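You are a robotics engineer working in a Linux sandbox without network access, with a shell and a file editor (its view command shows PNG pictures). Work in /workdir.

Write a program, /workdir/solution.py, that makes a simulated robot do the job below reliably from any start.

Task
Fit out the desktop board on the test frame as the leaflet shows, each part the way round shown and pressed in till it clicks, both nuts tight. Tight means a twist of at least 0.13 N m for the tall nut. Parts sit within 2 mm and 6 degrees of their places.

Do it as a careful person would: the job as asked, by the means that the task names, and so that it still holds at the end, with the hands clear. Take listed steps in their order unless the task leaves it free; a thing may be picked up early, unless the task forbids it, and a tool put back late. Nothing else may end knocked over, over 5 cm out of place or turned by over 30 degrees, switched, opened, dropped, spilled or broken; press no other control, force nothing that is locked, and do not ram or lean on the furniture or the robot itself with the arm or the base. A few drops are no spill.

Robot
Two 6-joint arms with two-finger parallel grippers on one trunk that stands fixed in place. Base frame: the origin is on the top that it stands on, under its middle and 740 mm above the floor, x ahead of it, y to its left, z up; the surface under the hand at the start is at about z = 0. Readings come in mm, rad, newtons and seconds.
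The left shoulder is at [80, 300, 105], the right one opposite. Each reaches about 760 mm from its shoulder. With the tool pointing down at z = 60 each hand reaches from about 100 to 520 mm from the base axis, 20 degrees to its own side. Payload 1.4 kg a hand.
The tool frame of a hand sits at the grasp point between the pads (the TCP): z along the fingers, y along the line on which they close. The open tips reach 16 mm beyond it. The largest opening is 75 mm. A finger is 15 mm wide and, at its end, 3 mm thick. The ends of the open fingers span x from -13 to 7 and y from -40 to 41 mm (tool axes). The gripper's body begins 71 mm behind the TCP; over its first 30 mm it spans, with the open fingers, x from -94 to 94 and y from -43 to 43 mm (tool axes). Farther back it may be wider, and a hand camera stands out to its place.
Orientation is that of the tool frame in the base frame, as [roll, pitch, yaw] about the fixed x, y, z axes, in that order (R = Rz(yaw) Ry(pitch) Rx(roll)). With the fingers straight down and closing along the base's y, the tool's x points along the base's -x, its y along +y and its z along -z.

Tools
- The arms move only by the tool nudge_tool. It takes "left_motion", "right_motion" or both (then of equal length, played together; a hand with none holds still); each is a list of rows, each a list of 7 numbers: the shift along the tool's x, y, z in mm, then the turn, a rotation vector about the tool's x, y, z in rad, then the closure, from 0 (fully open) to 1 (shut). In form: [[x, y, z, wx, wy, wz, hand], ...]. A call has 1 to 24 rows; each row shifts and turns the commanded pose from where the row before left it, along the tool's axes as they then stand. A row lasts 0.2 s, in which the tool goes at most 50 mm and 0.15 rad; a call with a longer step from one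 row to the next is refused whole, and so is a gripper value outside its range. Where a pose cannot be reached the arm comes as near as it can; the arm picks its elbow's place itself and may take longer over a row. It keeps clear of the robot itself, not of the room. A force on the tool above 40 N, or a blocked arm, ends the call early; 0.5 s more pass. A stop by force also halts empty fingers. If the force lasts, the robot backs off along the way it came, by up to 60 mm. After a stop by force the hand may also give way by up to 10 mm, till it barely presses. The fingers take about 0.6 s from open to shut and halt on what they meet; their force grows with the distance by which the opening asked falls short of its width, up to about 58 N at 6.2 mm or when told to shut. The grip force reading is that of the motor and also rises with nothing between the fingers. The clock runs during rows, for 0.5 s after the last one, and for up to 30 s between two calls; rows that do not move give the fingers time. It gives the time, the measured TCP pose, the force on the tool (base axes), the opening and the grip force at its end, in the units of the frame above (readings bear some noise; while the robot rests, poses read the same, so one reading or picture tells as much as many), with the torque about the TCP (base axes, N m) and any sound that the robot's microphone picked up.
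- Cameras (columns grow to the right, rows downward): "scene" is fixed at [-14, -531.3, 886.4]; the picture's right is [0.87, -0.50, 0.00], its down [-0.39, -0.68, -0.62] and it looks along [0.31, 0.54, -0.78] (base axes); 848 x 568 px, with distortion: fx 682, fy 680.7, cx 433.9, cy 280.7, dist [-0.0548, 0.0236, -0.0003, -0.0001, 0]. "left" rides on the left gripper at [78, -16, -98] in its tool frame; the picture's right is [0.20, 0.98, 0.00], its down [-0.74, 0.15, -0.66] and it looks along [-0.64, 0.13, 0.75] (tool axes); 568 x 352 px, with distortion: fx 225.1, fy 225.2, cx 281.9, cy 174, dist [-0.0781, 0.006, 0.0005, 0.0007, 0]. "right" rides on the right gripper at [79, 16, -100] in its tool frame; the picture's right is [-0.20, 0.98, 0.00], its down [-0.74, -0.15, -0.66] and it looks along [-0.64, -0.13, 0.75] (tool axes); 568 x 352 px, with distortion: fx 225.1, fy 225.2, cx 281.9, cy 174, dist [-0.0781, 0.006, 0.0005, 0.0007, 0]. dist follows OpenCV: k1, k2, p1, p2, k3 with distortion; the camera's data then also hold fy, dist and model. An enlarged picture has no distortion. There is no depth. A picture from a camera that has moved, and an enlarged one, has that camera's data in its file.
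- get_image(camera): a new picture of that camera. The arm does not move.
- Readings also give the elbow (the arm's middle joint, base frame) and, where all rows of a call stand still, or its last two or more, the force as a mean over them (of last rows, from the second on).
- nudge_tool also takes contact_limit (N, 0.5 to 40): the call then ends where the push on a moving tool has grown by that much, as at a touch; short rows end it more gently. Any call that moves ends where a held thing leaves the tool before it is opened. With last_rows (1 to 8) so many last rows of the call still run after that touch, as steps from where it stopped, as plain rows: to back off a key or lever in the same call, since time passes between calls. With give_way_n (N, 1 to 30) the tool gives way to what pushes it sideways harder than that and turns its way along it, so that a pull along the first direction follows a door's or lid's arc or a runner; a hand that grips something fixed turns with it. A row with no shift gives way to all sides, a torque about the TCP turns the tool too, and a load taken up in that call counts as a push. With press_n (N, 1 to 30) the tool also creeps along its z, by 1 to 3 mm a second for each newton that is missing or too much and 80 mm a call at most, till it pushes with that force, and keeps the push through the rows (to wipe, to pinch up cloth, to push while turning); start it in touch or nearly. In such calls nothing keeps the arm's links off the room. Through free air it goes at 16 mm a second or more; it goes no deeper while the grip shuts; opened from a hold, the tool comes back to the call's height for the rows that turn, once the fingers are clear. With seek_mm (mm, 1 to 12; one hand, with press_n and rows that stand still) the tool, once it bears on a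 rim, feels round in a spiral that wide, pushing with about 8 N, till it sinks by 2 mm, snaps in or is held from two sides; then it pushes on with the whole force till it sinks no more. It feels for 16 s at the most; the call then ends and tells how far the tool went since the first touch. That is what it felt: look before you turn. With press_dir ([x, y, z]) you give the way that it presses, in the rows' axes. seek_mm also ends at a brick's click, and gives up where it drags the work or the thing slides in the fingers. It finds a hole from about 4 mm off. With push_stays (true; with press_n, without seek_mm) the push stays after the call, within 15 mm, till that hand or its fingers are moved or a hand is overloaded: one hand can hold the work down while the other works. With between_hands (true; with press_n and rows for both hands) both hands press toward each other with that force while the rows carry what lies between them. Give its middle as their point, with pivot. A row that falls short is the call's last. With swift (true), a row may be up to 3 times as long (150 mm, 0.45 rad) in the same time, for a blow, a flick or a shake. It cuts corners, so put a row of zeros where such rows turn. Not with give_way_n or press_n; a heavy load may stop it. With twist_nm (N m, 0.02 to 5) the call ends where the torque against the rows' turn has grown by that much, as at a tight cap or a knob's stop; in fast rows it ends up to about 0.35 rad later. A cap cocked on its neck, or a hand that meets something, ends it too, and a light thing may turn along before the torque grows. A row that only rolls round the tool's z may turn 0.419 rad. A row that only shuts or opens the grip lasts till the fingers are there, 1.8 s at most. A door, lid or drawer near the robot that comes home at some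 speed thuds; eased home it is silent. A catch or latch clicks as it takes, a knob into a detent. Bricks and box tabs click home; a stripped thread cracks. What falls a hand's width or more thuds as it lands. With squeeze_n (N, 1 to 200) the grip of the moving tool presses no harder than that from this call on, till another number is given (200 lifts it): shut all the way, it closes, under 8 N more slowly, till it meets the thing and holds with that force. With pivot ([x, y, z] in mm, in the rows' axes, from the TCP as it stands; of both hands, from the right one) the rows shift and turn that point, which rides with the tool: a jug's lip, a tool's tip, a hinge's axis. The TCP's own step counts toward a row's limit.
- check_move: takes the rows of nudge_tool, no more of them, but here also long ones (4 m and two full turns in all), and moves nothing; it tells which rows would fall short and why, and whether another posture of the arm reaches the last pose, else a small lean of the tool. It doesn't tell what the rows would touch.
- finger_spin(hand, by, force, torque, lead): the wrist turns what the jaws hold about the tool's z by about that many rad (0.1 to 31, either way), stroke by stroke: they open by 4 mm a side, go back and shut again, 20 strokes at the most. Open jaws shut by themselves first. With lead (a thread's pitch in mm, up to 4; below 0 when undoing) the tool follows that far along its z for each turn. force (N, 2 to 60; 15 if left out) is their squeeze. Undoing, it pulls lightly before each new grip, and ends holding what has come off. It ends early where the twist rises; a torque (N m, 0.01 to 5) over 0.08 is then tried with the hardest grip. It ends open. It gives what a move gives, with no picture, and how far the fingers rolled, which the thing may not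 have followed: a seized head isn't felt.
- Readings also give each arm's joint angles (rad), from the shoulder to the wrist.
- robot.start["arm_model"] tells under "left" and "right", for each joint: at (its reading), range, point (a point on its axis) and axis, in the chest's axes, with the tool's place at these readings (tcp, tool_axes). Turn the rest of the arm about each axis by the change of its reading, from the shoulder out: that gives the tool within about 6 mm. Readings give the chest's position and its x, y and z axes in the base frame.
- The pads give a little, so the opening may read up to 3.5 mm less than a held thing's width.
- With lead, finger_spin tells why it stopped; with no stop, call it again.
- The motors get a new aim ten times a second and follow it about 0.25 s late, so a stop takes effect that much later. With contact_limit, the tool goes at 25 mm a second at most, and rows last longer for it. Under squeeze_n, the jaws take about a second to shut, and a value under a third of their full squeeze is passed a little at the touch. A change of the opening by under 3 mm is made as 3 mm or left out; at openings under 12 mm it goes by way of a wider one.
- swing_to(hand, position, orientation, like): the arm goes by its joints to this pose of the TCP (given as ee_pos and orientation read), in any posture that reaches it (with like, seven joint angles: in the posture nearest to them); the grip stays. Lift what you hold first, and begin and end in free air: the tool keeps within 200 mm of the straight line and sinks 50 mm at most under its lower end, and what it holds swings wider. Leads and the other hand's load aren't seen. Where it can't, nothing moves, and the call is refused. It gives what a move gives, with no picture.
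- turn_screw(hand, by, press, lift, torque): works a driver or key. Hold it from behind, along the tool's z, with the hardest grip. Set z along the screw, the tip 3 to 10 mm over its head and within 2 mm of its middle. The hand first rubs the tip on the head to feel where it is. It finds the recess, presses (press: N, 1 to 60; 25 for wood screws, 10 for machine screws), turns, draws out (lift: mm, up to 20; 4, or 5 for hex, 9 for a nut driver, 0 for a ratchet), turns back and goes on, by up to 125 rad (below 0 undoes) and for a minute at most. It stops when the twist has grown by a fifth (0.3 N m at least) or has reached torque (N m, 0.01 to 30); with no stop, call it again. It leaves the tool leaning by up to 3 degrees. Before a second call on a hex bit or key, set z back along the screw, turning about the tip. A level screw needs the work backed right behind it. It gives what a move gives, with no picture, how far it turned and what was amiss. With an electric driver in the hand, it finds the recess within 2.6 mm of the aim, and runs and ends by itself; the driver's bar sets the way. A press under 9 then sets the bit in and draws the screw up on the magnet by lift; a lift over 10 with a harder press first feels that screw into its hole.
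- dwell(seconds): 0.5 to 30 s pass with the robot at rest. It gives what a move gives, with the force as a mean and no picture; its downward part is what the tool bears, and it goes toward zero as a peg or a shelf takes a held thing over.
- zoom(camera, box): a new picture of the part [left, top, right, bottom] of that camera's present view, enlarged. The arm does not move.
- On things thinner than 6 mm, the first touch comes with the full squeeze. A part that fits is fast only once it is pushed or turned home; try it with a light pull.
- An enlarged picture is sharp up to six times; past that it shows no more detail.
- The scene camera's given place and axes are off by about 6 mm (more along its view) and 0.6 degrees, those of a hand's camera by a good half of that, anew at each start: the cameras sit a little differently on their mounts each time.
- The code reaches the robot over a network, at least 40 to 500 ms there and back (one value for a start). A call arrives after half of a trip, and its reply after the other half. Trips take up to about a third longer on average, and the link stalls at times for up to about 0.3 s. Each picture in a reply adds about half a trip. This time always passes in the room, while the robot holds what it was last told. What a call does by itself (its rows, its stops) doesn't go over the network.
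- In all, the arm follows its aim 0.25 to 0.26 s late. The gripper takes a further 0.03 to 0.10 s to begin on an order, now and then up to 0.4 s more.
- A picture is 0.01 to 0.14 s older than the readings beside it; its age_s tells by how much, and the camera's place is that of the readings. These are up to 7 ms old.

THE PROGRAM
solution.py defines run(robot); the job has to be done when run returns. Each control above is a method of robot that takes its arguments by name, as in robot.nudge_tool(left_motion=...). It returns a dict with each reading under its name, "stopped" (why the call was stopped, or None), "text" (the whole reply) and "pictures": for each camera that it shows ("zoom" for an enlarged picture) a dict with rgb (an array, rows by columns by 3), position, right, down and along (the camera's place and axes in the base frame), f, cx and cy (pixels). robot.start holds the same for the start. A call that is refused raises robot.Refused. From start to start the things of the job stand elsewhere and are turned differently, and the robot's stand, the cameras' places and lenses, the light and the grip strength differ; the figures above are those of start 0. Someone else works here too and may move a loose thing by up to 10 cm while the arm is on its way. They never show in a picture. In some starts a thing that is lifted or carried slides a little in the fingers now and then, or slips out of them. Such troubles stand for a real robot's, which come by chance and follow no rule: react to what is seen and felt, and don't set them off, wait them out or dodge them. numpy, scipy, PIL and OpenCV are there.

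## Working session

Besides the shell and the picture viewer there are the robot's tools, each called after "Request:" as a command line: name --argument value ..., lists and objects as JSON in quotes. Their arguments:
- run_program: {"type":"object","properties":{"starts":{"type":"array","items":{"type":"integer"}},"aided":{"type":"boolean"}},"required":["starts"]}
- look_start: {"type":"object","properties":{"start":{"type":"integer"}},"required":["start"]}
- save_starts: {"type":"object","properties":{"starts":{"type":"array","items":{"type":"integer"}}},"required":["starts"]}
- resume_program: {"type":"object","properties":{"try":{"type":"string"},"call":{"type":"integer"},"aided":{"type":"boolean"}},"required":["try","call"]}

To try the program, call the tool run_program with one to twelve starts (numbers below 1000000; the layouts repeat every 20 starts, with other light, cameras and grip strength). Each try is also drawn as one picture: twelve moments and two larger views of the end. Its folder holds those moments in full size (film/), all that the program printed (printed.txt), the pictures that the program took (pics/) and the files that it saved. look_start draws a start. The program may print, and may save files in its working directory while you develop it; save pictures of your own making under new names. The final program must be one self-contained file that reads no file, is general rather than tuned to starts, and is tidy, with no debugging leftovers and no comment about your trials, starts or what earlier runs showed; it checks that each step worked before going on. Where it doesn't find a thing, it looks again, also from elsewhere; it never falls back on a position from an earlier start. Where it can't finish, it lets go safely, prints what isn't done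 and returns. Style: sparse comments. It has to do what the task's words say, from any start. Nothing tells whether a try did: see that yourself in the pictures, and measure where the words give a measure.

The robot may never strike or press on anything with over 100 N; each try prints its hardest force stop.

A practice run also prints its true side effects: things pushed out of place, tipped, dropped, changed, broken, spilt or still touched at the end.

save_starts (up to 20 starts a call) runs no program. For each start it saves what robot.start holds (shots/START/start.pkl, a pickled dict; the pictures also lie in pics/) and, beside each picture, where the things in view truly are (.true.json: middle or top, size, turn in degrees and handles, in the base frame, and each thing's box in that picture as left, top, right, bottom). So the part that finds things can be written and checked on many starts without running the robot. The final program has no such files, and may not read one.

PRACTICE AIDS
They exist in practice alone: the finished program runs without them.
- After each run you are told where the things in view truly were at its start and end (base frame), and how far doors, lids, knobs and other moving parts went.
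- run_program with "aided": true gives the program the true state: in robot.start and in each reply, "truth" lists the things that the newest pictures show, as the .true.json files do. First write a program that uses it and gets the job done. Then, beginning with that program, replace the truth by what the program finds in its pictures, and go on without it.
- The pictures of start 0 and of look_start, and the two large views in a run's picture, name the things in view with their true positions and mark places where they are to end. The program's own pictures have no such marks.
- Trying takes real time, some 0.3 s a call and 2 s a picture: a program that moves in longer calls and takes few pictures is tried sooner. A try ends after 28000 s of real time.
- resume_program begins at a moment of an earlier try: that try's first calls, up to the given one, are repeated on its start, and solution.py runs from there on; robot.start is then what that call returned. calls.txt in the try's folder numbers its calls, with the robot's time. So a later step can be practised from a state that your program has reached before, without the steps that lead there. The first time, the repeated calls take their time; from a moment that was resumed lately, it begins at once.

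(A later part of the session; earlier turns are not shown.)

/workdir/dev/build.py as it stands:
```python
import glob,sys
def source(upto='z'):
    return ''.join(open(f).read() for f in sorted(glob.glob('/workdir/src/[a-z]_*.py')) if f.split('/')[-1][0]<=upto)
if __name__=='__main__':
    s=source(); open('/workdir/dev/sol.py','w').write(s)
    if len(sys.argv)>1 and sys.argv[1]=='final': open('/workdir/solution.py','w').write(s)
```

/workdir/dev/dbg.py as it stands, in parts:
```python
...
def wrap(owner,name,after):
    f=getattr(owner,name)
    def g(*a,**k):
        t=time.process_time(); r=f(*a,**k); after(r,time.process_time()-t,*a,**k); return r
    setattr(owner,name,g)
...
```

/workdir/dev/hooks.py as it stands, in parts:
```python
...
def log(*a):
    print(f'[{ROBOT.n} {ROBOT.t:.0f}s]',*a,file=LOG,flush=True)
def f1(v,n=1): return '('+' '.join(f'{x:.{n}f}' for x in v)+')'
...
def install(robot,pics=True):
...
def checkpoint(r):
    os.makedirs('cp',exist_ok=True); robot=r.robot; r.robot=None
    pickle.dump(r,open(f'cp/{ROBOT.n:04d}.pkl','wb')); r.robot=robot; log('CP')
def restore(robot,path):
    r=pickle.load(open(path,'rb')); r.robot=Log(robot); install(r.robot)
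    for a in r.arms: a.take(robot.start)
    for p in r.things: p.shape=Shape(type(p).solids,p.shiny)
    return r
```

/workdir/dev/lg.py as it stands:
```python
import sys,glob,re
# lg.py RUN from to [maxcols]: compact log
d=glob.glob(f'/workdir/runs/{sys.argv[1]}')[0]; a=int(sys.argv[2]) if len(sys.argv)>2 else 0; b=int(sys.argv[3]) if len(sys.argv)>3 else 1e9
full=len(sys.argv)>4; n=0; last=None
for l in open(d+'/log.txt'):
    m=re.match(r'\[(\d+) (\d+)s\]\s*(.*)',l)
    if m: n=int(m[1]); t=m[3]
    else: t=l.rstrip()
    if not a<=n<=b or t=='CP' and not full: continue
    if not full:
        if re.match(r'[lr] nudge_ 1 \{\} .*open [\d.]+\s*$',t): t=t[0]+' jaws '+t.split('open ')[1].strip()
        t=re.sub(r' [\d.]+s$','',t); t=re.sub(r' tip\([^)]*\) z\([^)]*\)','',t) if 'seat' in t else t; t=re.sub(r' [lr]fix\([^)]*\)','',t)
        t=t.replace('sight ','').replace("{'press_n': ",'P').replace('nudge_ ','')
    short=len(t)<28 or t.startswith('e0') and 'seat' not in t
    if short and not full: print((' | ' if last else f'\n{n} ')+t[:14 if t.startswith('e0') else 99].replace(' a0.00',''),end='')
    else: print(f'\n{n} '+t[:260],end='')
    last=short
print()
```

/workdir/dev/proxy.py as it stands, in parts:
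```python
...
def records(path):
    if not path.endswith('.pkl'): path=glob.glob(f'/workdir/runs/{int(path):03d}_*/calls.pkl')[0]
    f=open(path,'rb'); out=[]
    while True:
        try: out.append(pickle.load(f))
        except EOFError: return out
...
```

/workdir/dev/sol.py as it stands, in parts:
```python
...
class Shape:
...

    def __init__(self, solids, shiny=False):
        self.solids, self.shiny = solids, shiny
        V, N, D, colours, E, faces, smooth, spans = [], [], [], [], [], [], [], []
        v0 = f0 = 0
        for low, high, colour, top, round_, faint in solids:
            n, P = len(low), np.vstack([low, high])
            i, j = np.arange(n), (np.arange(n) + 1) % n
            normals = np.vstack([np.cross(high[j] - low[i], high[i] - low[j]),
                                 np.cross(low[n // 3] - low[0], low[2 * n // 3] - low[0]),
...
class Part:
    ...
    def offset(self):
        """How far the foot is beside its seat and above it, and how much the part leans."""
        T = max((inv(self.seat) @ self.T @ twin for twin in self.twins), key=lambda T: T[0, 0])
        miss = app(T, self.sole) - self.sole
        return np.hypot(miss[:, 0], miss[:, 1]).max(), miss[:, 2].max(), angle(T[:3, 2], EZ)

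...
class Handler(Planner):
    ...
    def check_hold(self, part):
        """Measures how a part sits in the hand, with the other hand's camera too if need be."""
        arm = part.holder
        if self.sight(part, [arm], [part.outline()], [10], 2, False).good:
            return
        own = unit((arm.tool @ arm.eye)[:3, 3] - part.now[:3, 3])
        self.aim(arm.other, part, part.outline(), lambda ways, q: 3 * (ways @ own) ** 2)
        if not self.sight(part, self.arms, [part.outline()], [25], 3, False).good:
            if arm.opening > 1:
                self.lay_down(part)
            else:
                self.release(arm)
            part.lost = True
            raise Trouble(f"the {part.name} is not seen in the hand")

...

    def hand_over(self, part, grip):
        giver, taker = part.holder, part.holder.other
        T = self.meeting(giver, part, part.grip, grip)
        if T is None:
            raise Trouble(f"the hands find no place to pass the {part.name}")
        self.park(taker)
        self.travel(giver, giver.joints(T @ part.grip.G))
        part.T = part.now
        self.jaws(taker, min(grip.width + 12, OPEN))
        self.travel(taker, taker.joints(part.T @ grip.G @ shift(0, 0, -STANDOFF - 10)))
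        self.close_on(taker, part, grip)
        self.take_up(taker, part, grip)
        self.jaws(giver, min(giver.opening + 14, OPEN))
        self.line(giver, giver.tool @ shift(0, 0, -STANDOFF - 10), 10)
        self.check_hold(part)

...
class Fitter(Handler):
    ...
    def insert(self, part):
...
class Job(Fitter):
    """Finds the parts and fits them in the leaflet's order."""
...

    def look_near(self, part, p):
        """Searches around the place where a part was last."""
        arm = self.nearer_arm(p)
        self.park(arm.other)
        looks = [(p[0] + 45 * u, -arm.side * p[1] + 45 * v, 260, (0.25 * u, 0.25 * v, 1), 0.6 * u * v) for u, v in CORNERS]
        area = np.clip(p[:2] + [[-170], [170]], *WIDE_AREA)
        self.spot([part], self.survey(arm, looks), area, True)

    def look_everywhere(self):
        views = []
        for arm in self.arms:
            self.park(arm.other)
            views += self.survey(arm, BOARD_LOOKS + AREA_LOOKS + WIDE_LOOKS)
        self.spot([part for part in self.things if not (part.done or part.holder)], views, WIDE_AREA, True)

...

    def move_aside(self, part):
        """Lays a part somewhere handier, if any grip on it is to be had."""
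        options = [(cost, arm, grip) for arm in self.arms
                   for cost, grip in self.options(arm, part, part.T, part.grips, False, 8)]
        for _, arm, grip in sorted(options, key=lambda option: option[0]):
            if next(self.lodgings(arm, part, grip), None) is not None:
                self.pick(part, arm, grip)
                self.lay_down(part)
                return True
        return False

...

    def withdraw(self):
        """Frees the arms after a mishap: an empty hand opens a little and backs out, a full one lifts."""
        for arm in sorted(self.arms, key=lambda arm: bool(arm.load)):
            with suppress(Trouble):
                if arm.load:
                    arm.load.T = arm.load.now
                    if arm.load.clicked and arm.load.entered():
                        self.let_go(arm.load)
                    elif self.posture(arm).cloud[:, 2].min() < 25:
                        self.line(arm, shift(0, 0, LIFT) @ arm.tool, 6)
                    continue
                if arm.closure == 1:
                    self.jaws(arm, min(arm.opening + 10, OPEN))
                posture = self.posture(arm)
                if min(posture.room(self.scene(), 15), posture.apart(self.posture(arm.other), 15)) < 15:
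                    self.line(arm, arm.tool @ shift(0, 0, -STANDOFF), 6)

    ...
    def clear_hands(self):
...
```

```bash
cd /workdir; cat > dev/full.py <<'EOF'
import sys,os; sys.path.insert(0,'/workdir/dev')
from hooks import *
import hooks
def note(*a):
    log('##',*a); print(f'[{hooks.ROBOT.n}]',*a,file=open('brief.txt','a'))
def patch():
    sol.print=lambda *a:note(*a)
    fit=Job.fit
    def fit2(self,part):
        checkpoint(self); t=hooks.ROBOT.t; note('>',part.name)
        fit(self,part); o=part.offset(); note(f'ok {part.name} {o[0]:.1f} {o[1]:.1f} {np.degrees(o[2]):.1f} {hooks.ROBOT.t-t:.0f}s')
    Job.fit=fit2
    for owner,name in ((Job,'look_near'),(Job,'look_everywhere'),(Job,'move_aside'),(Handler,'hand_over'),(Handler,'lay_down'),(Fitter,'regrip'),(Fitter,'poke'),(Job,'withdraw'),(Handler,'grasp'),(Fitter,'hover'),(Handler,'let_go'),(Fitter,'tighten')):
        def mk(f,name):
            def g(self,*a,**k):
                log('--',name,getattr(a[0],'name','') if a else ''); return f(self,*a,**k)
            return g
        setattr(owner,name,mk(getattr(owner,name),name))
    wrap(Job,'spot',lambda r,dt,self,parts,*a:log('spot',*[f'{p.name[:4]}{f1(p.T[:3,3],0) if p.T is not None else None}+{len(p.guesses)}' for p in parts],f'{dt:.0f}s'))
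def end(job):
    print(f'calls {hooks.ROBOT.n} t {hooks.ROBOT.t:.0f} cpu {time.process_time():.0f}', 'undone',[p.name for p in job.things if not p.done])
def run(robot):
    robot=Log(robot); install(robot); patch(); jobs=[]
    wrap(Job,'__init__',lambda r,dt,self,*a:jobs.append(self))
    try: sol.run(robot)
    except Exception:
        note(traceback.format_exc()); print('CRASH')
    end(jobs[0])
def resume(path,only=None):
    def run(robot):
        job=restore(robot,path); patch()
        try:
            try:
                for p in [p for p in job.things if not p.done][:only]: job.fit(p)
            except Trouble as t: note('Stopped',t)
            job.clear_hands()
        except Exception:
            note(traceback.format_exc()); print('CRASH')
        end(job)
    return run
EOF
python3 dev/build.py; cat > solution.py <<'EOF'
import sys; sys.path.insert(0,"/workdir/dev")
from full import run
EOF
python3 -c "import solution"
```

```text
(no output)
```

Request:
run_program --starts '[0,1,4,10]'

```text
start 0: the program ran to its end; ended at 2134 s after 1188 calls; force stops 2, the hardest at 42 N; side effects: dt memory is still touched; picture: runs/022_start0/film.png
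truly, at the start (base frame, mm): desktop processor middle [260.0, 175.0, 18.0], turned -90.0 degrees; finned cooler middle [437.0, 224.0, 25.0], turned -105.0 degrees; tall nut middle [234.0, 278.0, 15.0], turned 146.0 degrees; tall nut middle [206.0, 213.0, 14.0], turned 144.0 degrees; cooler fan middle [417.0, 329.0, 16.0], turned 103.0 degrees; red memory stick middle [370.0, 250.0, 24.0], turned -90.0 degrees; red memory stick middle [320.0, 250.0, 24.0], turned -90.0 degrees; graphics card middle [298.0, -214.0, 18.0], turned -90.0 degrees; red test card middle [413.0, -250.0, 36.0], turned -90.0 degrees; power module middle [439.0, -353.0, 14.0], turned -85.0 degrees; beeper middle [387.0, -282.0, 14.0], turned -78.0 degrees; yellow boot stick middle [285.0, -315.0, 32.0], turned -90.0 degrees; rumpled work t-shirt middle [592.0, -207.0, 44.0], its own corners (two of the hem, then the upper outer ends) [[498.0, -215.0, 3.0], [602.0, -189.0, 2.0], [511.0, -336.0, 12.0], [523.0, -148.0, 1.0]], the middle of its top edge [702.0, -239.0, 5.0], 12% lying open; desktop leaflet middle [625.0, 147.0, 133.0], turned -89.0 degrees; folded work t-shirt middle [394.0, -589.0, 29.0], turned -89.0 degrees; folded work t-shirt middle [411.0, -584.0, 9.0], turned -91.0 degrees
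truly, at the end (base frame, mm): desktop processor middle [363.0, -18.0, 36.0], turned -90.0 degrees; finned cooler middle [363.0, -19.0, 55.0], turned -90.0 degrees; tall nut middle [362.0, -58.0, 63.0], turned 2.0 degrees; tall nut middle [362.0, 22.0, 63.0], turned 164.0 degrees; cooler fan middle [363.0, -19.0, 76.0], turned 0.0 degrees; red memory stick middle [311.0, -24.0, 48.0], turned -90.0 degrees; red memory stick middle [336.0, 431.0, 236.0], turned 29.0 degrees; graphics card middle [298.0, -213.0, 17.0], turned -90.0 degrees; red test card middle [413.0, -250.0, 36.0], turned -90.0 degrees; power module middle [438.0, -353.0, 14.0], turned -87.0 degrees; beeper middle [386.0, -282.0, 14.0], turned -78.0 degrees; yellow boot stick middle [285.0, -315.0, 32.0], turned -90.0 degrees; folded work t-shirt middle [394.0, -589.0, 29.0], turned -89.0 degrees; folded work t-shirt middle [411.0, -584.0, 9.0], turned -91.0 degrees; rumpled work t-shirt middle [592.0, -207.0, 44.0], its own corners (two of the hem, then the upper outer ends) [[498.0, -215.0, 3.0], [602.0, -189.0, 2.0], [511.0, -336.0, 12.0], [523.0, -148.0, 1.0]], the middle of its top edge [702.0, -239.0, 5.0], 12% lying open; desktop leaflet middle [625.0, 147.0, 133.0], turned -89.0 degrees
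calls 1188 t 2134 cpu 267 undone ['memory stick', 'memory stick', 'power module', 'boot stick', 'beeper', 'graphics card', 'test card']

start 1: the program ran to its end; ended at 3214 s after 2190 calls; force stops 2, the hardest at 41 N; side effects: none; picture: runs/022_start1/film.png
truly, at the start (base frame, mm): desktop processor middle [260.0, 75.0, 18.0], turned -90.0 degrees; finned cooler middle [440.0, 100.0, 25.0], turned -90.0 degrees; tall nut middle [220.0, 311.0, 7.0], turned -54.0 degrees; tall nut middle [188.0, 219.0, 7.0], turned 172.0 degrees; cooler fan middle [444.0, 190.0, 16.0], turned -177.0 degrees; red memory stick middle [370.0, 150.0, 24.0], turned -90.0 degrees; red memory stick middle [320.0, 150.0, 24.0], turned -90.0 degrees; graphics card middle [209.0, -41.0, 16.0], turned -80.0 degrees; red test card middle [413.0, -350.0, 36.0], turned -90.0 degrees; power module middle [190.0, -359.0, 11.0], turned -180.0 degrees; beeper middle [317.0, -293.0, 14.0], turned 85.0 degrees; yellow boot stick middle [285.0, -415.0, 32.0], turned -90.0 degrees; rumpled work t-shirt middle [592.0, -307.0, 44.0], its own corners (two of the hem, then the upper outer ends) [[498.0, -315.0, 3.0], [602.0, -289.0, 2.0], [511.0, -436.0, 12.0], [523.0, -248.0, 1.0]], the middle of its top edge [702.0, -339.0, 5.0], 12% lying open; test frame middle [355.0, -100.0, 29.0], turned -90.0 degrees; green work board middle [345.0, -100.0, 11.0], turned -90.0 degrees; desktop leaflet middle [625.0, 140.0, 133.0], turned -87.0 degrees
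truly, at the end (base frame, mm): finned cooler middle [360.0, -118.0, 57.0], turned -90.0 degrees; graphics card middle [209.0, -42.0, 16.0], turned -80.0 degrees; red test card middle [413.0, -350.0, 36.0], turned -90.0 degrees; power module middle [381.0, -190.0, 53.0], turned -90.0 degrees; beeper middle [419.0, -75.0, 44.0], turned -90.0 degrees; yellow boot stick middle [419.0, -138.0, 58.0], turned 90.0 degrees; folded work t-shirt middle [394.0, -689.0, 29.0], turned -89.0 degrees; rumpled work t-shirt middle [592.0, -307.0, 44.0], its own corners (two of the hem, then the upper outer ends) [[498.0, -315.0, 3.0], [602.0, -289.0, 2.0], [511.0, -436.0, 12.0], [523.0, -248.0, 1.0]], the middle of its top edge [702.0, -339.0, 5.0], 12% lying open; folded work t-shirt middle [411.0, -684.0, 9.0], turned -91.0 degrees; test frame middle [350.0, -100.0, 31.0], turned -90.0 degrees; green work board middle [345.0, -100.0, 11.0], turned -90.0 degrees; desktop leaflet middle [625.0, 140.0, 133.0], turned -87.0 degrees
calls 2190 t 3214 cpu 542 undone ['beeper', 'graphics card', 'test card']

start 4: the program ran to its end; ended at 2273 s after 1817 calls; force stops 3, the hardest at 46 N; side effects: none; picture: runs/022_start4/film.png
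truly, at the start (base frame, mm): finned cooler middle [390.0, 150.0, 25.0], turned -90.0 degrees; tall nut middle [127.0, 165.0, 7.0], turned 141.0 degrees; tall nut middle [174.0, 231.0, 15.0], turned 96.0 degrees; cooler fan middle [390.0, 265.0, 16.0], turned -90.0 degrees; red memory stick middle [320.0, 200.0, 24.0], turned -90.0 degrees; red memory stick middle [270.0, 200.0, 24.0], turned -90.0 degrees; graphics card middle [174.0, -274.0, 16.0], turned -96.0 degrees; red test card middle [363.0, -300.0, 36.0], turned -90.0 degrees; power module middle [270.0, -361.0, 14.0], turned 18.0 degrees; beeper middle [325.0, -414.0, 14.0], turned -78.0 degrees; yellow boot stick middle [235.0, -365.0, 32.0], turned -90.0 degrees; rumpled work t-shirt middle [542.0, -257.0, 44.0], its own corners (two of the hem, then the upper outer ends) [[448.0, -265.0, 3.0], [552.0, -239.0, 2.0], [461.0, -386.0, 12.0], [473.0, -198.0, 1.0]], the middle of its top edge [652.0, -289.0, 5.0], 12% lying open; desktop leaflet middle [554.0, 165.0, 133.0], turned -92.0 degrees; test frame middle [305.0, -50.0, 29.0], turned -90.0 degrees; green work board middle [295.0, -50.0, 11.0], turned -90.0 degrees; folded work t-shirt middle [361.0, -634.0, 9.0], turned -91.0 degrees
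truly, at the end (base frame, mm): finned cooler middle [314.0, -69.0, 55.0], turned -90.0 degrees; tall nut middle [314.0, -108.0, 63.0], turned 108.0 degrees; tall nut middle [313.0, -28.0, 63.0], turned -108.0 degrees; cooler fan middle [314.0, -69.0, 76.0], turned -180.0 degrees; red memory stick middle [234.0, -74.0, 48.0], turned -90.0 degrees; red memory stick middle [259.0, -74.0, 48.0], turned -90.0 degrees; graphics card middle [175.0, -274.0, 16.0], turned -96.0 degrees; red test card middle [363.0, -300.0, 36.0], turned -90.0 degrees; power module middle [336.0, -140.0, 51.0], turned -90.0 degrees; beeper middle [373.0, -24.0, 44.0], turned -89.0 degrees; yellow boot stick middle [374.0, -87.0, 57.0], turned -89.0 degrees; folded work t-shirt middle [344.0, -639.0, 29.0], turned -89.0 degrees; folded work t-shirt middle [361.0, -634.0, 9.0], turned -91.0 degrees; rumpled work t-shirt middle [542.0, -257.0, 44.0], its own corners (two of the hem, then the upper outer ends) [[448.0, -265.0, 3.0], [552.0, -239.0, 2.0], [461.0, -386.0, 12.0], [473.0, -198.0, 1.0]], the middle of its top edge [652.0, -289.0, 5.0], 12% lying open; desktop leaflet middle [554.0, 165.0, 133.0], turned -92.0 degrees; test frame middle [305.0, -50.0, 29.0], turned -90.0 degrees
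calls 1817 t 2272 cpu 377 undone ['beeper', 'graphics card', 'test card']

start 10: the program ran to its end; ended at 1053 s after 550 calls; force stops 0; side effects: none; picture: runs/022_start10/film.png
truly, at the start (base frame, mm): desktop processor middle [260.0, 175.0, 18.0], turned -90.0 degrees; finned cooler middle [440.0, 200.0, 25.0], turned -90.0 degrees; tall nut middle [187.0, 194.0, 7.0], turned -30.0 degrees; tall nut middle [212.0, 47.0, 13.0], turned -101.0 degrees; cooler fan middle [440.0, 315.0, 16.0], turned -90.0 degrees; red memory stick middle [370.0, 250.0, 24.0], turned -90.0 degrees; red memory stick middle [320.0, 250.0, 24.0], turned -90.0 degrees; graphics card middle [240.0, -200.0, 16.0], turned -180.0 degrees; red test card middle [413.0, -250.0, 36.0], turned -90.0 degrees; power module middle [329.0, -279.0, 14.0], turned -144.0 degrees; beeper middle [231.0, -299.0, 14.0], turned 70.0 degrees; yellow boot stick middle [285.0, -315.0, 32.0], turned -90.0 degrees; rumpled work t-shirt middle [592.0, -207.0, 44.0], its own corners (two of the hem, then the upper outer ends) [[498.0, -215.0, 3.0], [602.0, -189.0, 2.0], [511.0, -336.0, 12.0], [523.0, -148.0, 1.0]], the middle of its top edge [702.0, -239.0, 5.0], 12% lying open; desktop leaflet middle [617.0, 194.0, 133.0], turned -87.0 degrees; folded work t-shirt middle [394.0, -589.0, 29.0], turned -89.0 degrees; folded work t-shirt middle [411.0, -584.0, 9.0], turned -91.0 degrees
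truly, at the end (base frame, mm): desktop processor middle [363.0, -18.0, 36.0], turned -90.0 degrees; finned cooler middle [364.0, -19.0, 55.0], turned -90.0 degrees; tall nut middle [326.0, -41.0, 37.0], turned 18.0 degrees; tall nut middle [363.0, -58.0, 63.0], turned -55.0 degrees; cooler fan middle [440.0, 315.0, 16.0], turned -90.0 degrees; red memory stick middle [370.0, 250.0, 24.0], turned -90.0 degrees; red memory stick middle [320.0, 250.0, 24.0], turned -90.0 degrees; graphics card middle [239.0, -200.0, 16.0], turned -180.0 degrees; red test card middle [413.0, -250.0, 36.0], turned -90.0 degrees; power module middle [329.0, -279.0, 14.0], turned -144.0 degrees; beeper middle [230.0, -299.0, 14.0], turned 70.0 degrees; yellow boot stick middle [285.0, -315.0, 32.0], turned -90.0 degrees; folded work t-shirt middle [394.0, -589.0, 29.0], turned -89.0 degrees; folded work t-shirt middle [411.0, -584.0, 9.0], turned -91.0 degrees; desktop leaflet middle [617.0, 194.0, 133.0], turned -87.0 degrees; rumpled work t-shirt middle [592.0, -207.0, 44.0], its own corners (two of the hem, then the upper outer ends) [[498.0, -215.0, 3.0], [602.0, -189.0, 2.0], [511.0, -336.0, 12.0], [523.0, -148.0, 1.0]], the middle of its top edge [702.0, -239.0, 5.0], 12% lying open
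calls 550 t 1053 cpu 171 undone ['nut', 'fan', 'memory stick', 'memory stick', 'power module', 'boot stick', 'beeper', 'graphics card', 'test card']
```

```bash
cd /workdir; for s in 0 1 4 10; do echo "== $s"; grep -v '] >' runs/022_start$s/brief.txt | cut -c1-110; done
```

```text
== 0
[177] ok processor 0.3 0.1 0.3 190s
[245] ok cooler 0.7 0.2 0.1 92s
[409] ok nut 0.4 0.1 0.3 351s
[476] nut: the nut does not line up with its socket
[599] ok nut 0.6 0.8 0.0 380s
[645] ok fan 0.7 -0.1 0.2 62s
[712] memory stick: the memory stick is not seen at its socket
[793] memory stick: the right arm was stopped in row 3 (right hand): the force on the tool passed its limit at
[922] memory stick: the right arm was stopped in row 3 (right hand): the force on the tool passed its limit at
[977] memory stick: no free way for the left arm
[979] memory stick: no free way for the left arm
[1104] memory stick: the left arm was stopped in row 6 (left hand): the arm was blocked; the commanded pose is
[1150] memory stick: the memory stick does not line up with its socket
[1185] memory stick: the memory stick is not seen at its socket
[1186] Stopped: the memory stick could not be fitted.
[1188] Not done: memory stick, memory stick, power module, boot stick, beeper, graphics card, test card.
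== 1
[123] ok processor 0.2 0.1 0.3 98s
[191] ok cooler 0.9 0.2 0.2 76s
[374] ok nut 0.5 0.4 0.4 326s
[568] nut: the nut does not come tight
[596] ok nut 0.5 0.8 0.2 424s
[663] ok fan 0.1 0.0 0.5 90s
[737] memory stick: the memory stick is not seen at its socket
[864] memory stick: the right arm was stopped in row 3 (right hand): the force on the tool passed its limit at
[1019] memory stick: the memory stick is not seen at its socket
[1179] ok memory stick 0.5 0.7 1.1 650s
[1258] memory stick: the memory stick is not seen at its socket
[1318] memory stick: the memory stick does not line up with its socket
[1432] ok memory stick 1.0 -0.8 1.0 314s
[1515] ok power module 0.3 0.5 0.9 118s
[1574] ok boot stick 0.2 0.2 0.5 73s
[1597] beeper: the left arm cannot go straight there
[1632] beeper: the beeper is not seen at its socket
[1731] beeper: the beeper is not where it was
[1790] beeper: the beeper does not line up with its socket
[1837] beeper: the beeper does not line up with its socket
[1922] beeper: the right arm was stopped in row 3 (right hand): the force on the tool passed its limit at 41 N
[2051] beeper: the beeper does not go home
[2187] beeper: the beeper does not go home
[2188] Stopped: the beeper could not be fitted.
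[2190] Not done: beeper, graphics card, test card.
== 4
[117] ok processor 0.1 0.0 0.2 89s
[185] ok cooler 0.6 0.2 0.1 72s
[353] ok nut 0.5 0.4 0.3 286s
[510] ok nut 0.5 0.8 0.3 279s
[557] ok fan 0.6 0.0 0.3 54s
[655] ok memory stick 1.3 -7.1 2.7 117s
[743] ok memory stick 0.2 0.3 0.5 109s
[801] power module: the power module does not line up with its socket
[862] ok power module 0.4 0.3 0.4 134s
[925] ok boot stick 0.1 0.2 0.2 63s
[1061] beeper: the beeper does not enter its socket
[1158] beeper: the beeper does not enter its socket
[1260] beeper: the beeper does not enter its socket
[1357] beeper: the beeper does not enter its socket
[1513] beeper: the right arm was stopped in row 3 (right hand): the force on the tool passed its limit at 40 N
[1633] beeper: the beeper does not go home
[1720] beeper: the right arm was stopped in row 3 (right hand): the force on the tool passed its limit at 40 N
[1813] beeper: the beeper does not go home
[1814] Stopped: the beeper could not be fitted.
[1817] Not done: beeper, graphics card, test card.
== 10
[153] ok processor 0.4 0.1 0.3 159s
[196] ok cooler 1.0 0.1 0.1 57s
[356] ok nut 0.4 0.2 0.3 311s
[432] nut: the nut has slipped out of the fingers
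[525] nut: no hand can pick the nut up
[529] nut: no hand can pick the nut up
[533] nut: no hand can pick the nut up
[537] nut: no hand can pick the nut up
[541] nut: no hand can pick the nut up
[545] nut: no hand can pick the nut up
[549] nut: no hand can pick the nut up
[549] Stopped: the nut could not be fitted.
[550] Not done: nut, fan, memory stick, memory stick, power module, boot stick, beeper, graphics card, test ca
```

```bash
cd /workdir; for s in 0 1 4 10; do stat -c '%w %y' runs/022_start$s/log.txt | cut -c12-19,48-55; done; python3 dev/lg.py 022_start0 645 800
```

```text
17:26:2618:18:48
17:26:2518:54:35
17:26:2618:26:08
17:26:2717:45:14

645 e0.79 a0.88 c0.70 seat(0.5 -0.4 -0.2 0.2 -0.1 -0.1)
645 ## ok fan 0.7 -0.1 0.2 | ## > memory stick
650 inspect memory stick e0.68 c0.62 at (14.8 248.1 -14.0) z (-0.00 0.05 1.00)
650 plan memory stick 0.3 ['l tip(0 0 16) z(0.0 0.0 -1.0) w6.6']
650 -- grasp memory stick | l jaws 22.4 | e0.75 a0.83 c0 | e0.74 a0.88 c0
657 l 1 {'squeeze_n': 9} tip (14.6 251.2 1.0) F (-0 0 0) open 6.3  
658 l 1 {'squeeze_n': 200} tip (14.6 251.2 1.0) F (0 0 0) open 6.3  
660 e0.70 c0
660 plan memory stick -0.7 ['l tip(1 -1 18) z(-0.0 -0.0 -1.0) w6.6']
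660 -- hover memory stick
662 e0.66 a0.00 c0.53 seat(-1.3 -1.4 39.6 0.1 -0.3 -0.6)
666 e0.80 a0.89 c0.60 seat(-0.6 1.0 19.7 1.9 0.5 -0.0)
669 e0.79 a0.88 c0.57 seat(0.0 1.7 17.3 0.5 0.6 0.2)
672 e0.81 a0.88 c0.58 seat(0.2 1.1 18.5 -0.0 0.9 0.1)
675 e0.81 a0.87 c0.56 seat(-0.0 -0.1 18.2 -0.7 0.5 -0.1)
676 l 13 P6} tip (-45.5 -23.1 29.5) F (3 -4 5) open 5.9  
678 e0.81 a0.89 c0.59 seat(0.4 -1.1 6.1 -1.2 0.4 -0.2)
679 l 8 P14} tip (-44.4 -22.6 28.1) F (2 -4 14) open 5.9  
680 l 6 P1} tip (-44.1 -22.7 29.0) F (-3 4 3) open 5.9  
680 -- let_go memory stick | l jaws 22.1
684 e0.77 a0.89 c0.62 seat(0.7 -0.5 5.0 -0.3 -0.1 -0.0)
684 -- regrip memory stick | -- grasp memory stick | r jaws 22.8
688 e0.70 a0.82 c0.75 seat(0.8 -0.2 5.4 -0.0 -0.9 0.1)
690 e0.72 a0.82 c0.67 seat(0.8 -0.2 5.5 -0.0 -1.0 0.1)
692 r 1 {'squeeze_n': 9} tip (-44.2 -77.9 21.8) F (-1 -1 1) open 6.3  
693 r 1 {'squeeze_n': 200} tip (-44.2 -77.9 21.8) F (-3 -3 0) open 6.3  
698 e0.75 a0.75 c0.61 seat(0.8 0.1 5.3 -0.1 0.3 0.2)
699 r 8 P14} tip (-44.1 -78.3 20.6) F (1 3 14) open 6.3  
700 r 8 P22} tip (-44.8 -78.9 17.6) F (-1 2 21) open 6.3  
701 r 8 P30} tip (-46.1 -81.4 4.7) F (-2 2 24) open 6.3  
702 r 6 P1} tip (-44.6 -79.7 7.3) F (-4 -2 6) open 6.3  
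702 -- let_go memory stick | r jaws 22.4
708 e0.29 a0.77 c0.49 seat(2.2 -3.4 -14.2 -3.3 0.5 -0.7)
712 e0.31 a0.75 c0.51 seat(2.4 0.5 -18.5 2.8 0.8 -0.1)
712 ## memory stick: the memory stick is not seen at its socket
712 -- withdraw 
718 inspect memory stick e0.78 c0.66 at (-45.8 -24.8 6.4) z (-0.02 -0.01 1.00)
723 e0.74 a0.83 c0.64 seat(0.7 0.2 4.7 0.4 -1.4 -0.1)
723 -- regrip memory stick | -- grasp memory stick | r jaws 22.4
727 e0.74 a0.81 c0.74 seat(0.8 0.2 4.7 0.5 -1.8 -0.3)
729 e0.73 a0.79 c0.66 seat(0.9 0.2 4.8 0.6 -1.9 -0.3)
731 r 1 {'squeeze_n': 9} tip (-46.1 -78.6 22.9) F (0 0 1) open 5.9  
732 r 1 {'squeeze_n': 200} tip (-46.1 -78.6 22.9) F (-0 0 0) open 5.9  
737 e0.72 a0.85 c0.60 seat(0.5 -0.2 4.8 0.4 -1.2 -0.2)
738 r 8 P14} tip (-45.8 -79.8 21.8) F (-1 2 14) open 5.9  
739 r 8 P22} tip (-46.1 -80.1 20.9) F (-1 3 22) open 5.9  
740 r 8 P30} tip (-47.8 -81.7 15.8) F (-2 4 28) open 5.9  
741 r 6 P1} tip (-45.3 -79.6 22.7) F (-4 -2 9) open 5.9  
741 -- let_go memory stick | r jaws 23.1
747 e0.73 a0.83 c0.68 seat(0.6 0.0 4.9 0.4 -2.1 -0.2)
747 -- regrip memory stick | -- grasp memory stick | l jaws 22.1
751 e0.80 a0.86 c0.58 seat(0.6 -0.0 4.9 0.4 -1.9 -0.2)
753 e0.80 a0.83 c0.59 seat(0.6 -0.1 4.9 0.4 -1.7 -0.2)
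755 l 1 {'squeeze_n': 9} tip (-45.6 29.8 24.3) F (-1 2 1) open 6.3  
756 l 1 {'squeeze_n': 200} tip (-45.3 30.0 24.1) F (-2 3 1) open 5.9  
761 e0.66 a0.83 c0.57 seat(0.8 0.3 4.8 0.8 -1.7 -0.3)
763 l 8 P14} tip (-45.0 30.7 23.8) F (1 -6 14) open 5.9  
764 l 8 P22} tip (-45.6 31.3 18.3) F (-0 -2 20) open 5.9  
765 l 8 P30} tip (-47.3 33.2 13.4) F (-1 -4 28) open 5.9  
766 l 6 P1} tip (-45.3 30.8 20.0) F (-4 3 9) open 5.9  {'heard': 'snap'}
766 -- let_go memory stick | l jaws 22.8
772 e0.73 a0.81 c0.67 seat(0.1 0.0 1.4 -0.6 -0.6 -0.0)
772 -- regrip memory stick | -- grasp memory stick | r jaws 23.1
776 e0.75 a0.81 c0.73 seat(0.1 0.0 1.5 -0.6 -0.8 0.0)
778 e0.75 a0.78 c0.68 seat(0.1 0.1 1.5 -0.6 -0.8 0.1)
780 r 1 {'squeeze_n': 9} tip (-46.6 -78.7 21.3) F (-1 -1 1) open 6.3  
781 r 1 {'squeeze_n': 200} tip (-46.6 -78.7 21.3) F (-2 -3 0) open 6.3  
786 e0.73 a0.84 c0.61 seat(-0.1 -0.0 1.5 -0.7 -1.4 -0.1)
787 r 8 P14} tip (-45.6 -78.5 18.2) F (1 3 13) open 6.3  
788 r 8 P22} tip (-45.7 -79.2 9.5) F (-1 1 18) open 6.6  
789 r 8 P30} tip (-47.4 -81.9 1.0) F (-1 3 27) open 5.9  
793 r 3 {} tip (-45.4 -80.7 6.3) F (-2 2 15) open 5.9 stopped in row 3 (right hand): the force on the tool passed its limit at 40 
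793 ## memory stick: the right arm was stopped in row 3 (right hand): the force on the tool passed its limit at 40 N (the readings are from after the stop); the commanded pose is now the measured one
793 -- withdraw 
795 e0.68 a0.00 c0.50 seat(5.2 4.5 3.8 -2.7 -2.0 -0.8)
795 plan memory stick 3.6 ['r tip(-1 -61 16) z(0.0 0.0 -1.0) w6.6', 'l tip(0 31 31) z(0.0 -0.5 0.9) w6.6', 'r tip(0 0 16) z(0.0 0.0 -1.0) w6.6']
795 -- hand_over memory stick
796 l 11 {} tip (-13.1 431.3 205.3) F (2 1 -0) open 22.8  {'heard': 'pop'}
798 l jaws 18.8
```

```bash
cd /workdir; cat > dev/gf.py <<'EOF'
import sys,glob; sys.path.insert(0,'/workdir/dev')
from proxy import *
R=records(glob.glob(f'/workdir/runs/{sys.argv[1]}')[0]+'/calls.pkl')
for n in range(int(sys.argv[2]),int(sys.argv[3])+1):
    name,k,rep=R[n]
    if name in('zoom','get_image'): continue
    h='left' if 'left_motion' in k else 'right'
    print(n,h[0],len(k.get(h+'_motion',[])),{a:b for a,b in k.items() if 'motion' not in a and a!='press_dir'},'t',rep['t'],'p',rep[h+'_ee_pos'],'F',rep[h+'_force'],'gf',rep[h+'_gripper_force'],'op',rep[h+'_opening'],rep.get('heard') or '')
    if len(sys.argv)>4: print(rep['text'][:int(sys.argv[4])])
EOF
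python3 dev/gf.py 022_start0 656 659; python3 dev/gf.py 022_start0 691 703;python3 dev/gf.py 022_start0 701 701 1500; python3 dev/gf.py 022_start0 755 767
```

```text
656 l 7 {} t 1212.3 p [372.2, 245.6, 47.0] F [-4.4, 2.8, -1.7] gf 0.1 op 22.4 
657 l 1 {'squeeze_n': 9} t 1214.4 p [372.8, 246.1, 47.4] F [0.3, 0.1, 0.3] gf 22.3 op 6.3 
658 l 1 {'squeeze_n': 200} t 1215.5 p [372.8, 246.1, 47.4] F [-0.3, 1.1, 0.5] gf 21.8 op 6.3 
659 l 6 {} t 1217.5 p [374.0, 245.2, 74.8] F [-0.7, 0.8, -2.3] gf 22.4 op 5.9 
691 r 7 {} t 1267.2 p [308.6, -72.9, 70.5] F [0.5, -0.1, 0.4] gf 0.1 op 22.8 
692 r 1 {'squeeze_n': 9} t 1269.2 p [308.5, -73.3, 68.5] F [-3.2, -3.8, -0.4] gf 20.1 op 6.3 
693 r 1 {'squeeze_n': 200} t 1270.2 p [308.5, -73.3, 68.5] F [-2.5, -2.8, 0.0] gf 20.0 op 6.3 
694 l 11 {} t 1273.5 p [267.8, 58.3, 105.7] F [2.2, -0.7, 1.3] gf 0.1 op 22.1 
699 r 8 {'press_n': 14} t 1278.6 p [308.7, -74.1, 67.1] F [1.2, 3.1, 14.8] gf 19.4 op 6.3 
700 r 8 {'press_n': 22} t 1281.0 p [308.0, -74.7, 64.1] F [-2.5, 2.8, 22.4] gf 20.0 op 6.3 
701 r 8 {'press_n': 30} t 1283.5 p [306.7, -77.0, 51.1] F [-2.7, 2.3, 23.7] gf 20.0 op 6.3 
702 r 6 {'press_n': 1} t 1285.5 p [308.2, -75.4, 53.7] F [-0.5, 1.3, 6.8] gf 19.8 op 6.3 
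703 r 1 {} t 1287.1 p [308.5, -75.4, 54.0] F [0.8, 0.7, 0.9] gf 0.0 op 22.4 
701 r 8 {'press_n': 30} t 1283.5 p [306.7, -77.0, 51.1] F [-2.7, 2.3, 23.7] gf 20.0 op 6.3 
t: 1283.5
left_ee_pos: [267.4, 58.1, 105.3]
left_orientation: [-1.979, 0.296, -2.667]
left_force: [-0.2, 0.2, 1.3]
left_mean force: [0.09, 0.36, 0.9]
left_ft_torque: [0.08, 0.02, -0.01]
left_opening: 22.1
left_gripper_force: 0.1
left_joint angles: [0.546, -0.473, 0.0, 2.817, -0.351, 1.18, 1.08]
left_elbow: [-26.0, 352.1, 339.9]
right_ee_pos: [306.7, -77.0, 51.1]
right_orientation: [-3.091, 0.003, -1.578]
right_force: [-2.7, 2.3, 23.7]
right_mean force: [-2.09, 2.14, 23.57]
right_ft_torque: [0.11, 0.11, -0.05]
right_opening: 6.3
right_gripper_force: 20.0
right_joint angles: [0.841, 0.351, 0.0, 1.709, 1.045, 1.607, -0.723]
right_elbow: [134.0, -217.3, 353.1]
right joints allow a turn about the tool's z of: [2.967, -1.222]
chest position: [0.0, -0.1, 105.0]
chest axes: [[1.0, 0.0, 0.0003], [0.0, 1.0, -0.0001], [-0.0003, 0.0001, 1.0]]
755 l 1 {'squeeze_n': 9} t 1366.5 p [308.4, 18.8, 73.9] F [4.6, -5.1, 3.8] gf 11.9 op 6.3 
756 l 1 {'squeeze_n': 200} t 1368.1 p [308.7, 19.0, 73.7] F [-2.2, 3.5, -0.5] gf 57.9 op 5.9 
757 r 10 {} t 1371.2 p [338.7, -113.2, 109.4] F [-0.7, 0.3, 2.1] gf 0.1 op 23.1 
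762 l 2 {} t 1374.9 p [309.9, 20.1, 73.8] F [2.6, -8.0, 5.6] gf 58.4 op 5.9 
763 l 8 {'press_n': 14} t 1377.3 p [309.4, 20.3, 72.4] F [-0.2, -4.8, 14.7] gf 58.4 op 5.9 
764 l 8 {'press_n': 22} t 1379.8 p [308.8, 20.8, 66.9] F [0.2, -2.9, 22.2] gf 57.4 op 5.9 
765 l 8 {'press_n': 30} t 1382.2 p [307.0, 22.5, 61.9] F [-1.1, -5.0, 30.0] gf 57.9 op 5.9 
766 l 6 {'press_n': 1} t 1384.3 p [309.2, 20.4, 68.6] F [-3.3, 3.5, 4.7] gf 58.1 op 5.9 snap
767 l 1 {} t 1385.6 p [309.4, 19.8, 65.9] F [-3.2, 4.0, -1.5] gf 0.0 op 22.8 
```

```bash
cd /workdir; python3 - <<'EOF'
import glob,os,numpy as np,sys
sys.path.insert(0,'dev')
from proxy import *
for s in (1,10):
    d=f'runs/022_start{s}'; R=records(d+'/calls.pkl')
    F=sorted((int(os.path.basename(f)[:4]),os.path.getmtime(f)) for f in glob.glob(d+'/fits/*'))
    A=[];b=[];N=[]
    for (n0,t0),(n1,t1) in zip(F,F[1:]):
        rr=R[n0+1:n1+1]; pics=sum(r[0] in('zoom','get_image') for r in rr); mv=len(rr)-pics
        rows=sum(len(r[1].get('left_motion',r[1].get('right_motion',[]))) for r in rr)
        ts=[r[2].get('t') for r in R[n0-3:n1+1] if r[2].get('t')]
        A.append([pics,mv,rows,1]); b.append(t1-t0); N.append(n1)
    A=np.array(A,float); b=np.array(b); N=np.array(N)
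    for lo,hi in((0,500),(500,1000),(1000,1600),(1600,2300)):
        m=(N>lo)&(N<=hi)
        if m.sum()>10: print(s,lo,np.linalg.lstsq(A[m],b[m],rcond=None)[0].round(2),A[m].sum(0),b[m].sum().round())
EOF
```

```text
1 0 [ 1.13  1.05  0.23 -1.74] [ 190.  243. 2126.   86.] 809.0
1 500 [ 3.24  4.51  0.04 -8.67] [ 222.  276. 2034.   90.] 1263.0
1 1000 [ 3.91  3.51  0.01 -6.86] [ 342.  262. 1835.  120.] 1457.0
1 1600 [ 3.62  4.59 -0.1  -5.76] [ 295.  293. 1912.  105.] 1622.0
10 0 [ 0.77  1.39  0.16 -0.07] [ 158.  239. 2033.   72.] 769.0
```

```bash
cd /workdir; python3 - <<'EOF'
import sys,glob; sys.path.insert(0,'dev')
from proxy import *
for s in (0,1,4,10):
    R=records(f'runs/022_start{s}/calls.pkl'); out=[]
    for n in range(1,len(R)):
        name,k,rep=R[n]
        if k.get('squeeze_n')==200 and R[n-1][1].get('squeeze_n')==9:
            h='left' if 'left_motion' in k else 'right'; p=R[n-1][2]
            out.append(f"{h[0]}{rep[h+'_opening']:.0f}:{p[h+'_gripper_force']:.0f}>{rep[h+'_gripper_force']:.0f}")
    print(s,' '.join(out))
R=records('runs/022_start0/calls.pkl')
for n in (657,658,756): print([l for l in R[n][2]['text'].split('\n') if not l.startswith(('left_','right_','chest','t:'))])
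EOF
```

```text
0 l36:12>55 r36:12>55 l36:12>54 l54:12>56 l9:37>37 r16:12>55 l9:21>58 r15:12>58 l49:11>55 l6:22>22 r6:20>20 r6:28>28 l6:12>58 r6:14>13 l6:39>38 r6:54>53 r6:14>58 l6:48>48 r6:58>58 l6:36>36 r7:6>6 l6:14>51
1 r36:12>53 l54:11>54 l9:18>55 r16:7>55 l9:31>30 r16:7>55 l49:11>51 l7:9>10 r6:13>13 r6:23>24 r6:32>32 r6:11>11 r6:24>24 l6:43>42 r6:11>11 r6:24>23 r6:28>28 r6:31>31 r6:31>30 r6:30>30 r6:30>29 l6:13>13 r6:11>11 r6:20>21 r6:13>12 r6:24>24 r45:13>55 l51:11>53 r10:23>54 r8:18>18 r3:14>55 l12:6>55 r12:11>55 r12:12>55 r11:6>55 r12:8>56 r12:12>55 r12:11>56 r12:11>56 r12:11>55 r12:7>54 r12:11>55 r12:8>55 r12:8>55
4 r36:11>51 l54:11>52 l9:19>55 r15:7>54 l9:21>54 r15:12>54 l49:11>50 l6:54>54 r6:49>49 r6:13>13 l6:54>54 r6:47>47 r6:14>54 r51:13>53 l10:22>52 r10:27>53 r9:18>18 r11:6>54 l12:6>54 r12:13>54 r12:11>54 r12:11>54 r12:10>54 r12:11>54 r12:11>54 r12:7>54 r12:11>54 r12:11>54 r12:10>54 r12:11>54 r12:10>54
10 r37:10>49 l36:12>49 r37:12>48 l54:8>48 l9:10>50 r15:10>47 l15:12>50 r9:23>50 l15:8>50
["left joints allow a turn about the tool's z of: [0.698, -3.665]"]
["left joints allow a turn about the tool's z of: [0.698, -3.665]"]
["left joints allow a turn about the tool's z of: [1.222, -2.793]"]
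```

```bash
cd /workdir; python3 dev/lg.py 022_start10 356 550 | cut -c1-200 | head -70
```

```text
356 ## ok nut 0.4 0.2 0.3 | ## > nut
361 inspect nut e0.39 c0.44 at (-159.5 214.9 -26.2) z (-0.15 -0.96 0.26)
366 inspect nut e0.48 c0.72 at (-56.1 -110.4 -8.8) z (-0.99 0.04 -0.15)
371 inspect nut e0.47 c0.65 at (-56.8 112.7 -8.2) z (-0.98 0.01 -0.21)
376 inspect nut e0.48 c0.69 at (-94.2 -73.7 -8.4) z (0.04 -1.00 -0.02)
376 -- look_near nut | spot nut(-161 214 -26)+3
390 inspect nut e0.93 c0.67 at (-162.8 215.4 -25.1) z (-0.30 -0.95 0.09)
390 plan nut 4.1 ['l tip(4 1 38) z(1.0 0.3 0.0) w17.8', 'r tip(-7 4 13) z(-0.9 0.5 0.0) w11', 'l tip(0 0 31) z(0.0 0.0 -1.0) w17.8']
390 -- grasp nut | l jaws 33.8 | e0.88 a0.16 c0 | e0.85 c0
397 l 1 {'squeeze_n': 9} tip (-172.9 179.8 -25.6) F (0 -1 0) open 15.4  
398 l 1 {'squeeze_n': 200} tip (-172.9 179.8 -25.6) F (-0 -0 1) open 14.7  
400 e0.91 c0
400 plan nut 3.8 ['l tip(5 2 38) z(1.0 0.3 0.0) w17.8', 'r tip(-7 4 13) z(-0.9 0.5 0.0) w11', 'l tip(0 0 31) z(0.0 0.0 -1.0) w17.8']
400 -- hand_over nut | r jaws 23.0 | e0.89 c0 | e0.92 c0
410 r 1 {'squeeze_n': 9} tip (-161.6 59.0 174.9) F (0 0 -0) open 9.2  
411 r 1 {'squeeze_n': 200} tip (-161.7 59.6 174.7) F (-1 -3 0) open 8.7  
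412 l jaws 28.8 | e0.90 c0
414 plan nut 2.0 ['r tip(-7 4 12) z(-0.9 0.5 -0.0) w11', 'l tip(0 0 31) z(0.0 0.0 -1.0) w17.8']
414 -- hand_over nut | l jaws 28.8 | e0.86 c0 | e0.84 c0
426 l 1 {'squeeze_n': 9} tip (-106.9 -35.1 112.7) F (-0 0 0) open 15.4  
427 l 1 {'squeeze_n': 200} tip (-107.4 -35.5 112.5) F (2 -2 2) open 14.7  
428 r jaws 22.8 | e0.90 c0
430 plan nut -0.6 ['l tip(0 1 30) z(0.0 -0.0 -1.0) w17.8']
430 -- hover nut
432 ## nut: the nut has slipped out of the fingers
432 -- withdraw  | l jaws 9.9 | -- look_near nut | spot nut(95 -76 -12)+3
446 inspect nut e0.43 c0.68 at (94.0 -74.4 -9.2) z (-0.03 -0.99 -0.11)
450 inspect nut e0.52 c0.65 at (13.1 -88.5 6.3) z (1.00 -0.02 -0.02)
455 inspect nut e0.45 c0.54 at (-103.1 80.5 9.9) z (0.23 0.86 -0.46)
460 inspect nut e0.45 c0.61 at (51.5 -89.7 15.3) z (-0.99 0.10 0.05)
460 -- look_everywhere 
521 spot nut(-27 -63 6)+3 fan(85 315 -22)+3 memo(12 250 -20)+3 memo(-33 250 -21)+2 powe(-42 -289 -15)+3 boot(-68 -314 -20)+0 beep(-135 -296 -15)+3 grap(-109 -233 -21)+2 test(60 -244 -21)+1
525 inspect nut e0.93 c0.69 at (-26.3 -63.8 6.0) z (-0.09 0.99 0.09)
525 plan nut inf None | -- move_aside nut
525 ## nut: no hand can pick the nut up
525 -- withdraw 
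529 inspect nut e0.94 c0.74 at (-26.3 -63.2 5.6) z (-0.09 0.99 0.10)
529 plan nut inf None | -- move_aside nut
529 ## nut: no hand can pick the nut up
529 -- withdraw 
533 inspect nut e0.89 c0.77 at (-26.7 -62.7 5.4) z (-0.09 0.99 0.09)
533 plan nut inf None | -- move_aside nut
533 ## nut: no hand can pick the nut up
533 -- withdraw 
537 inspect nut e0.92 c0.75 at (-26.7 -63.3 5.6) z (-0.10 0.99 0.09)
537 plan nut inf None | -- move_aside nut
537 ## nut: no hand can pick the nut up
537 -- withdraw 
541 inspect nut e0.91 c0.76 at (-26.1 -63.8 6.1) z (-0.09 0.99 0.09)
541 plan nut inf None | -- move_aside nut
541 ## nut: no hand can pick the nut up
541 -- withdraw 
545 inspect nut e0.92 c0.75 at (-26.1 -63.7 5.8) z (-0.09 0.99 0.09)
545 plan nut inf None | -- move_aside nut
545 ## nut: no hand can pick the nut up
545 -- withdraw 
549 inspect nut e0.91 c0.76 at (-26.3 -63.7 5.7) z (-0.09 0.99 0.09)
549 plan nut inf None | -- move_aside nut
549 ## nut: no hand can pick the nut up
549 -- withdraw 
549 ## Stopped: the nut could not be fitted.
549 -- withdraw 
550 ## Not done: nut, fan, memory stick, memory stick, power module, boot stick, beeper, graphics card, test card.
```

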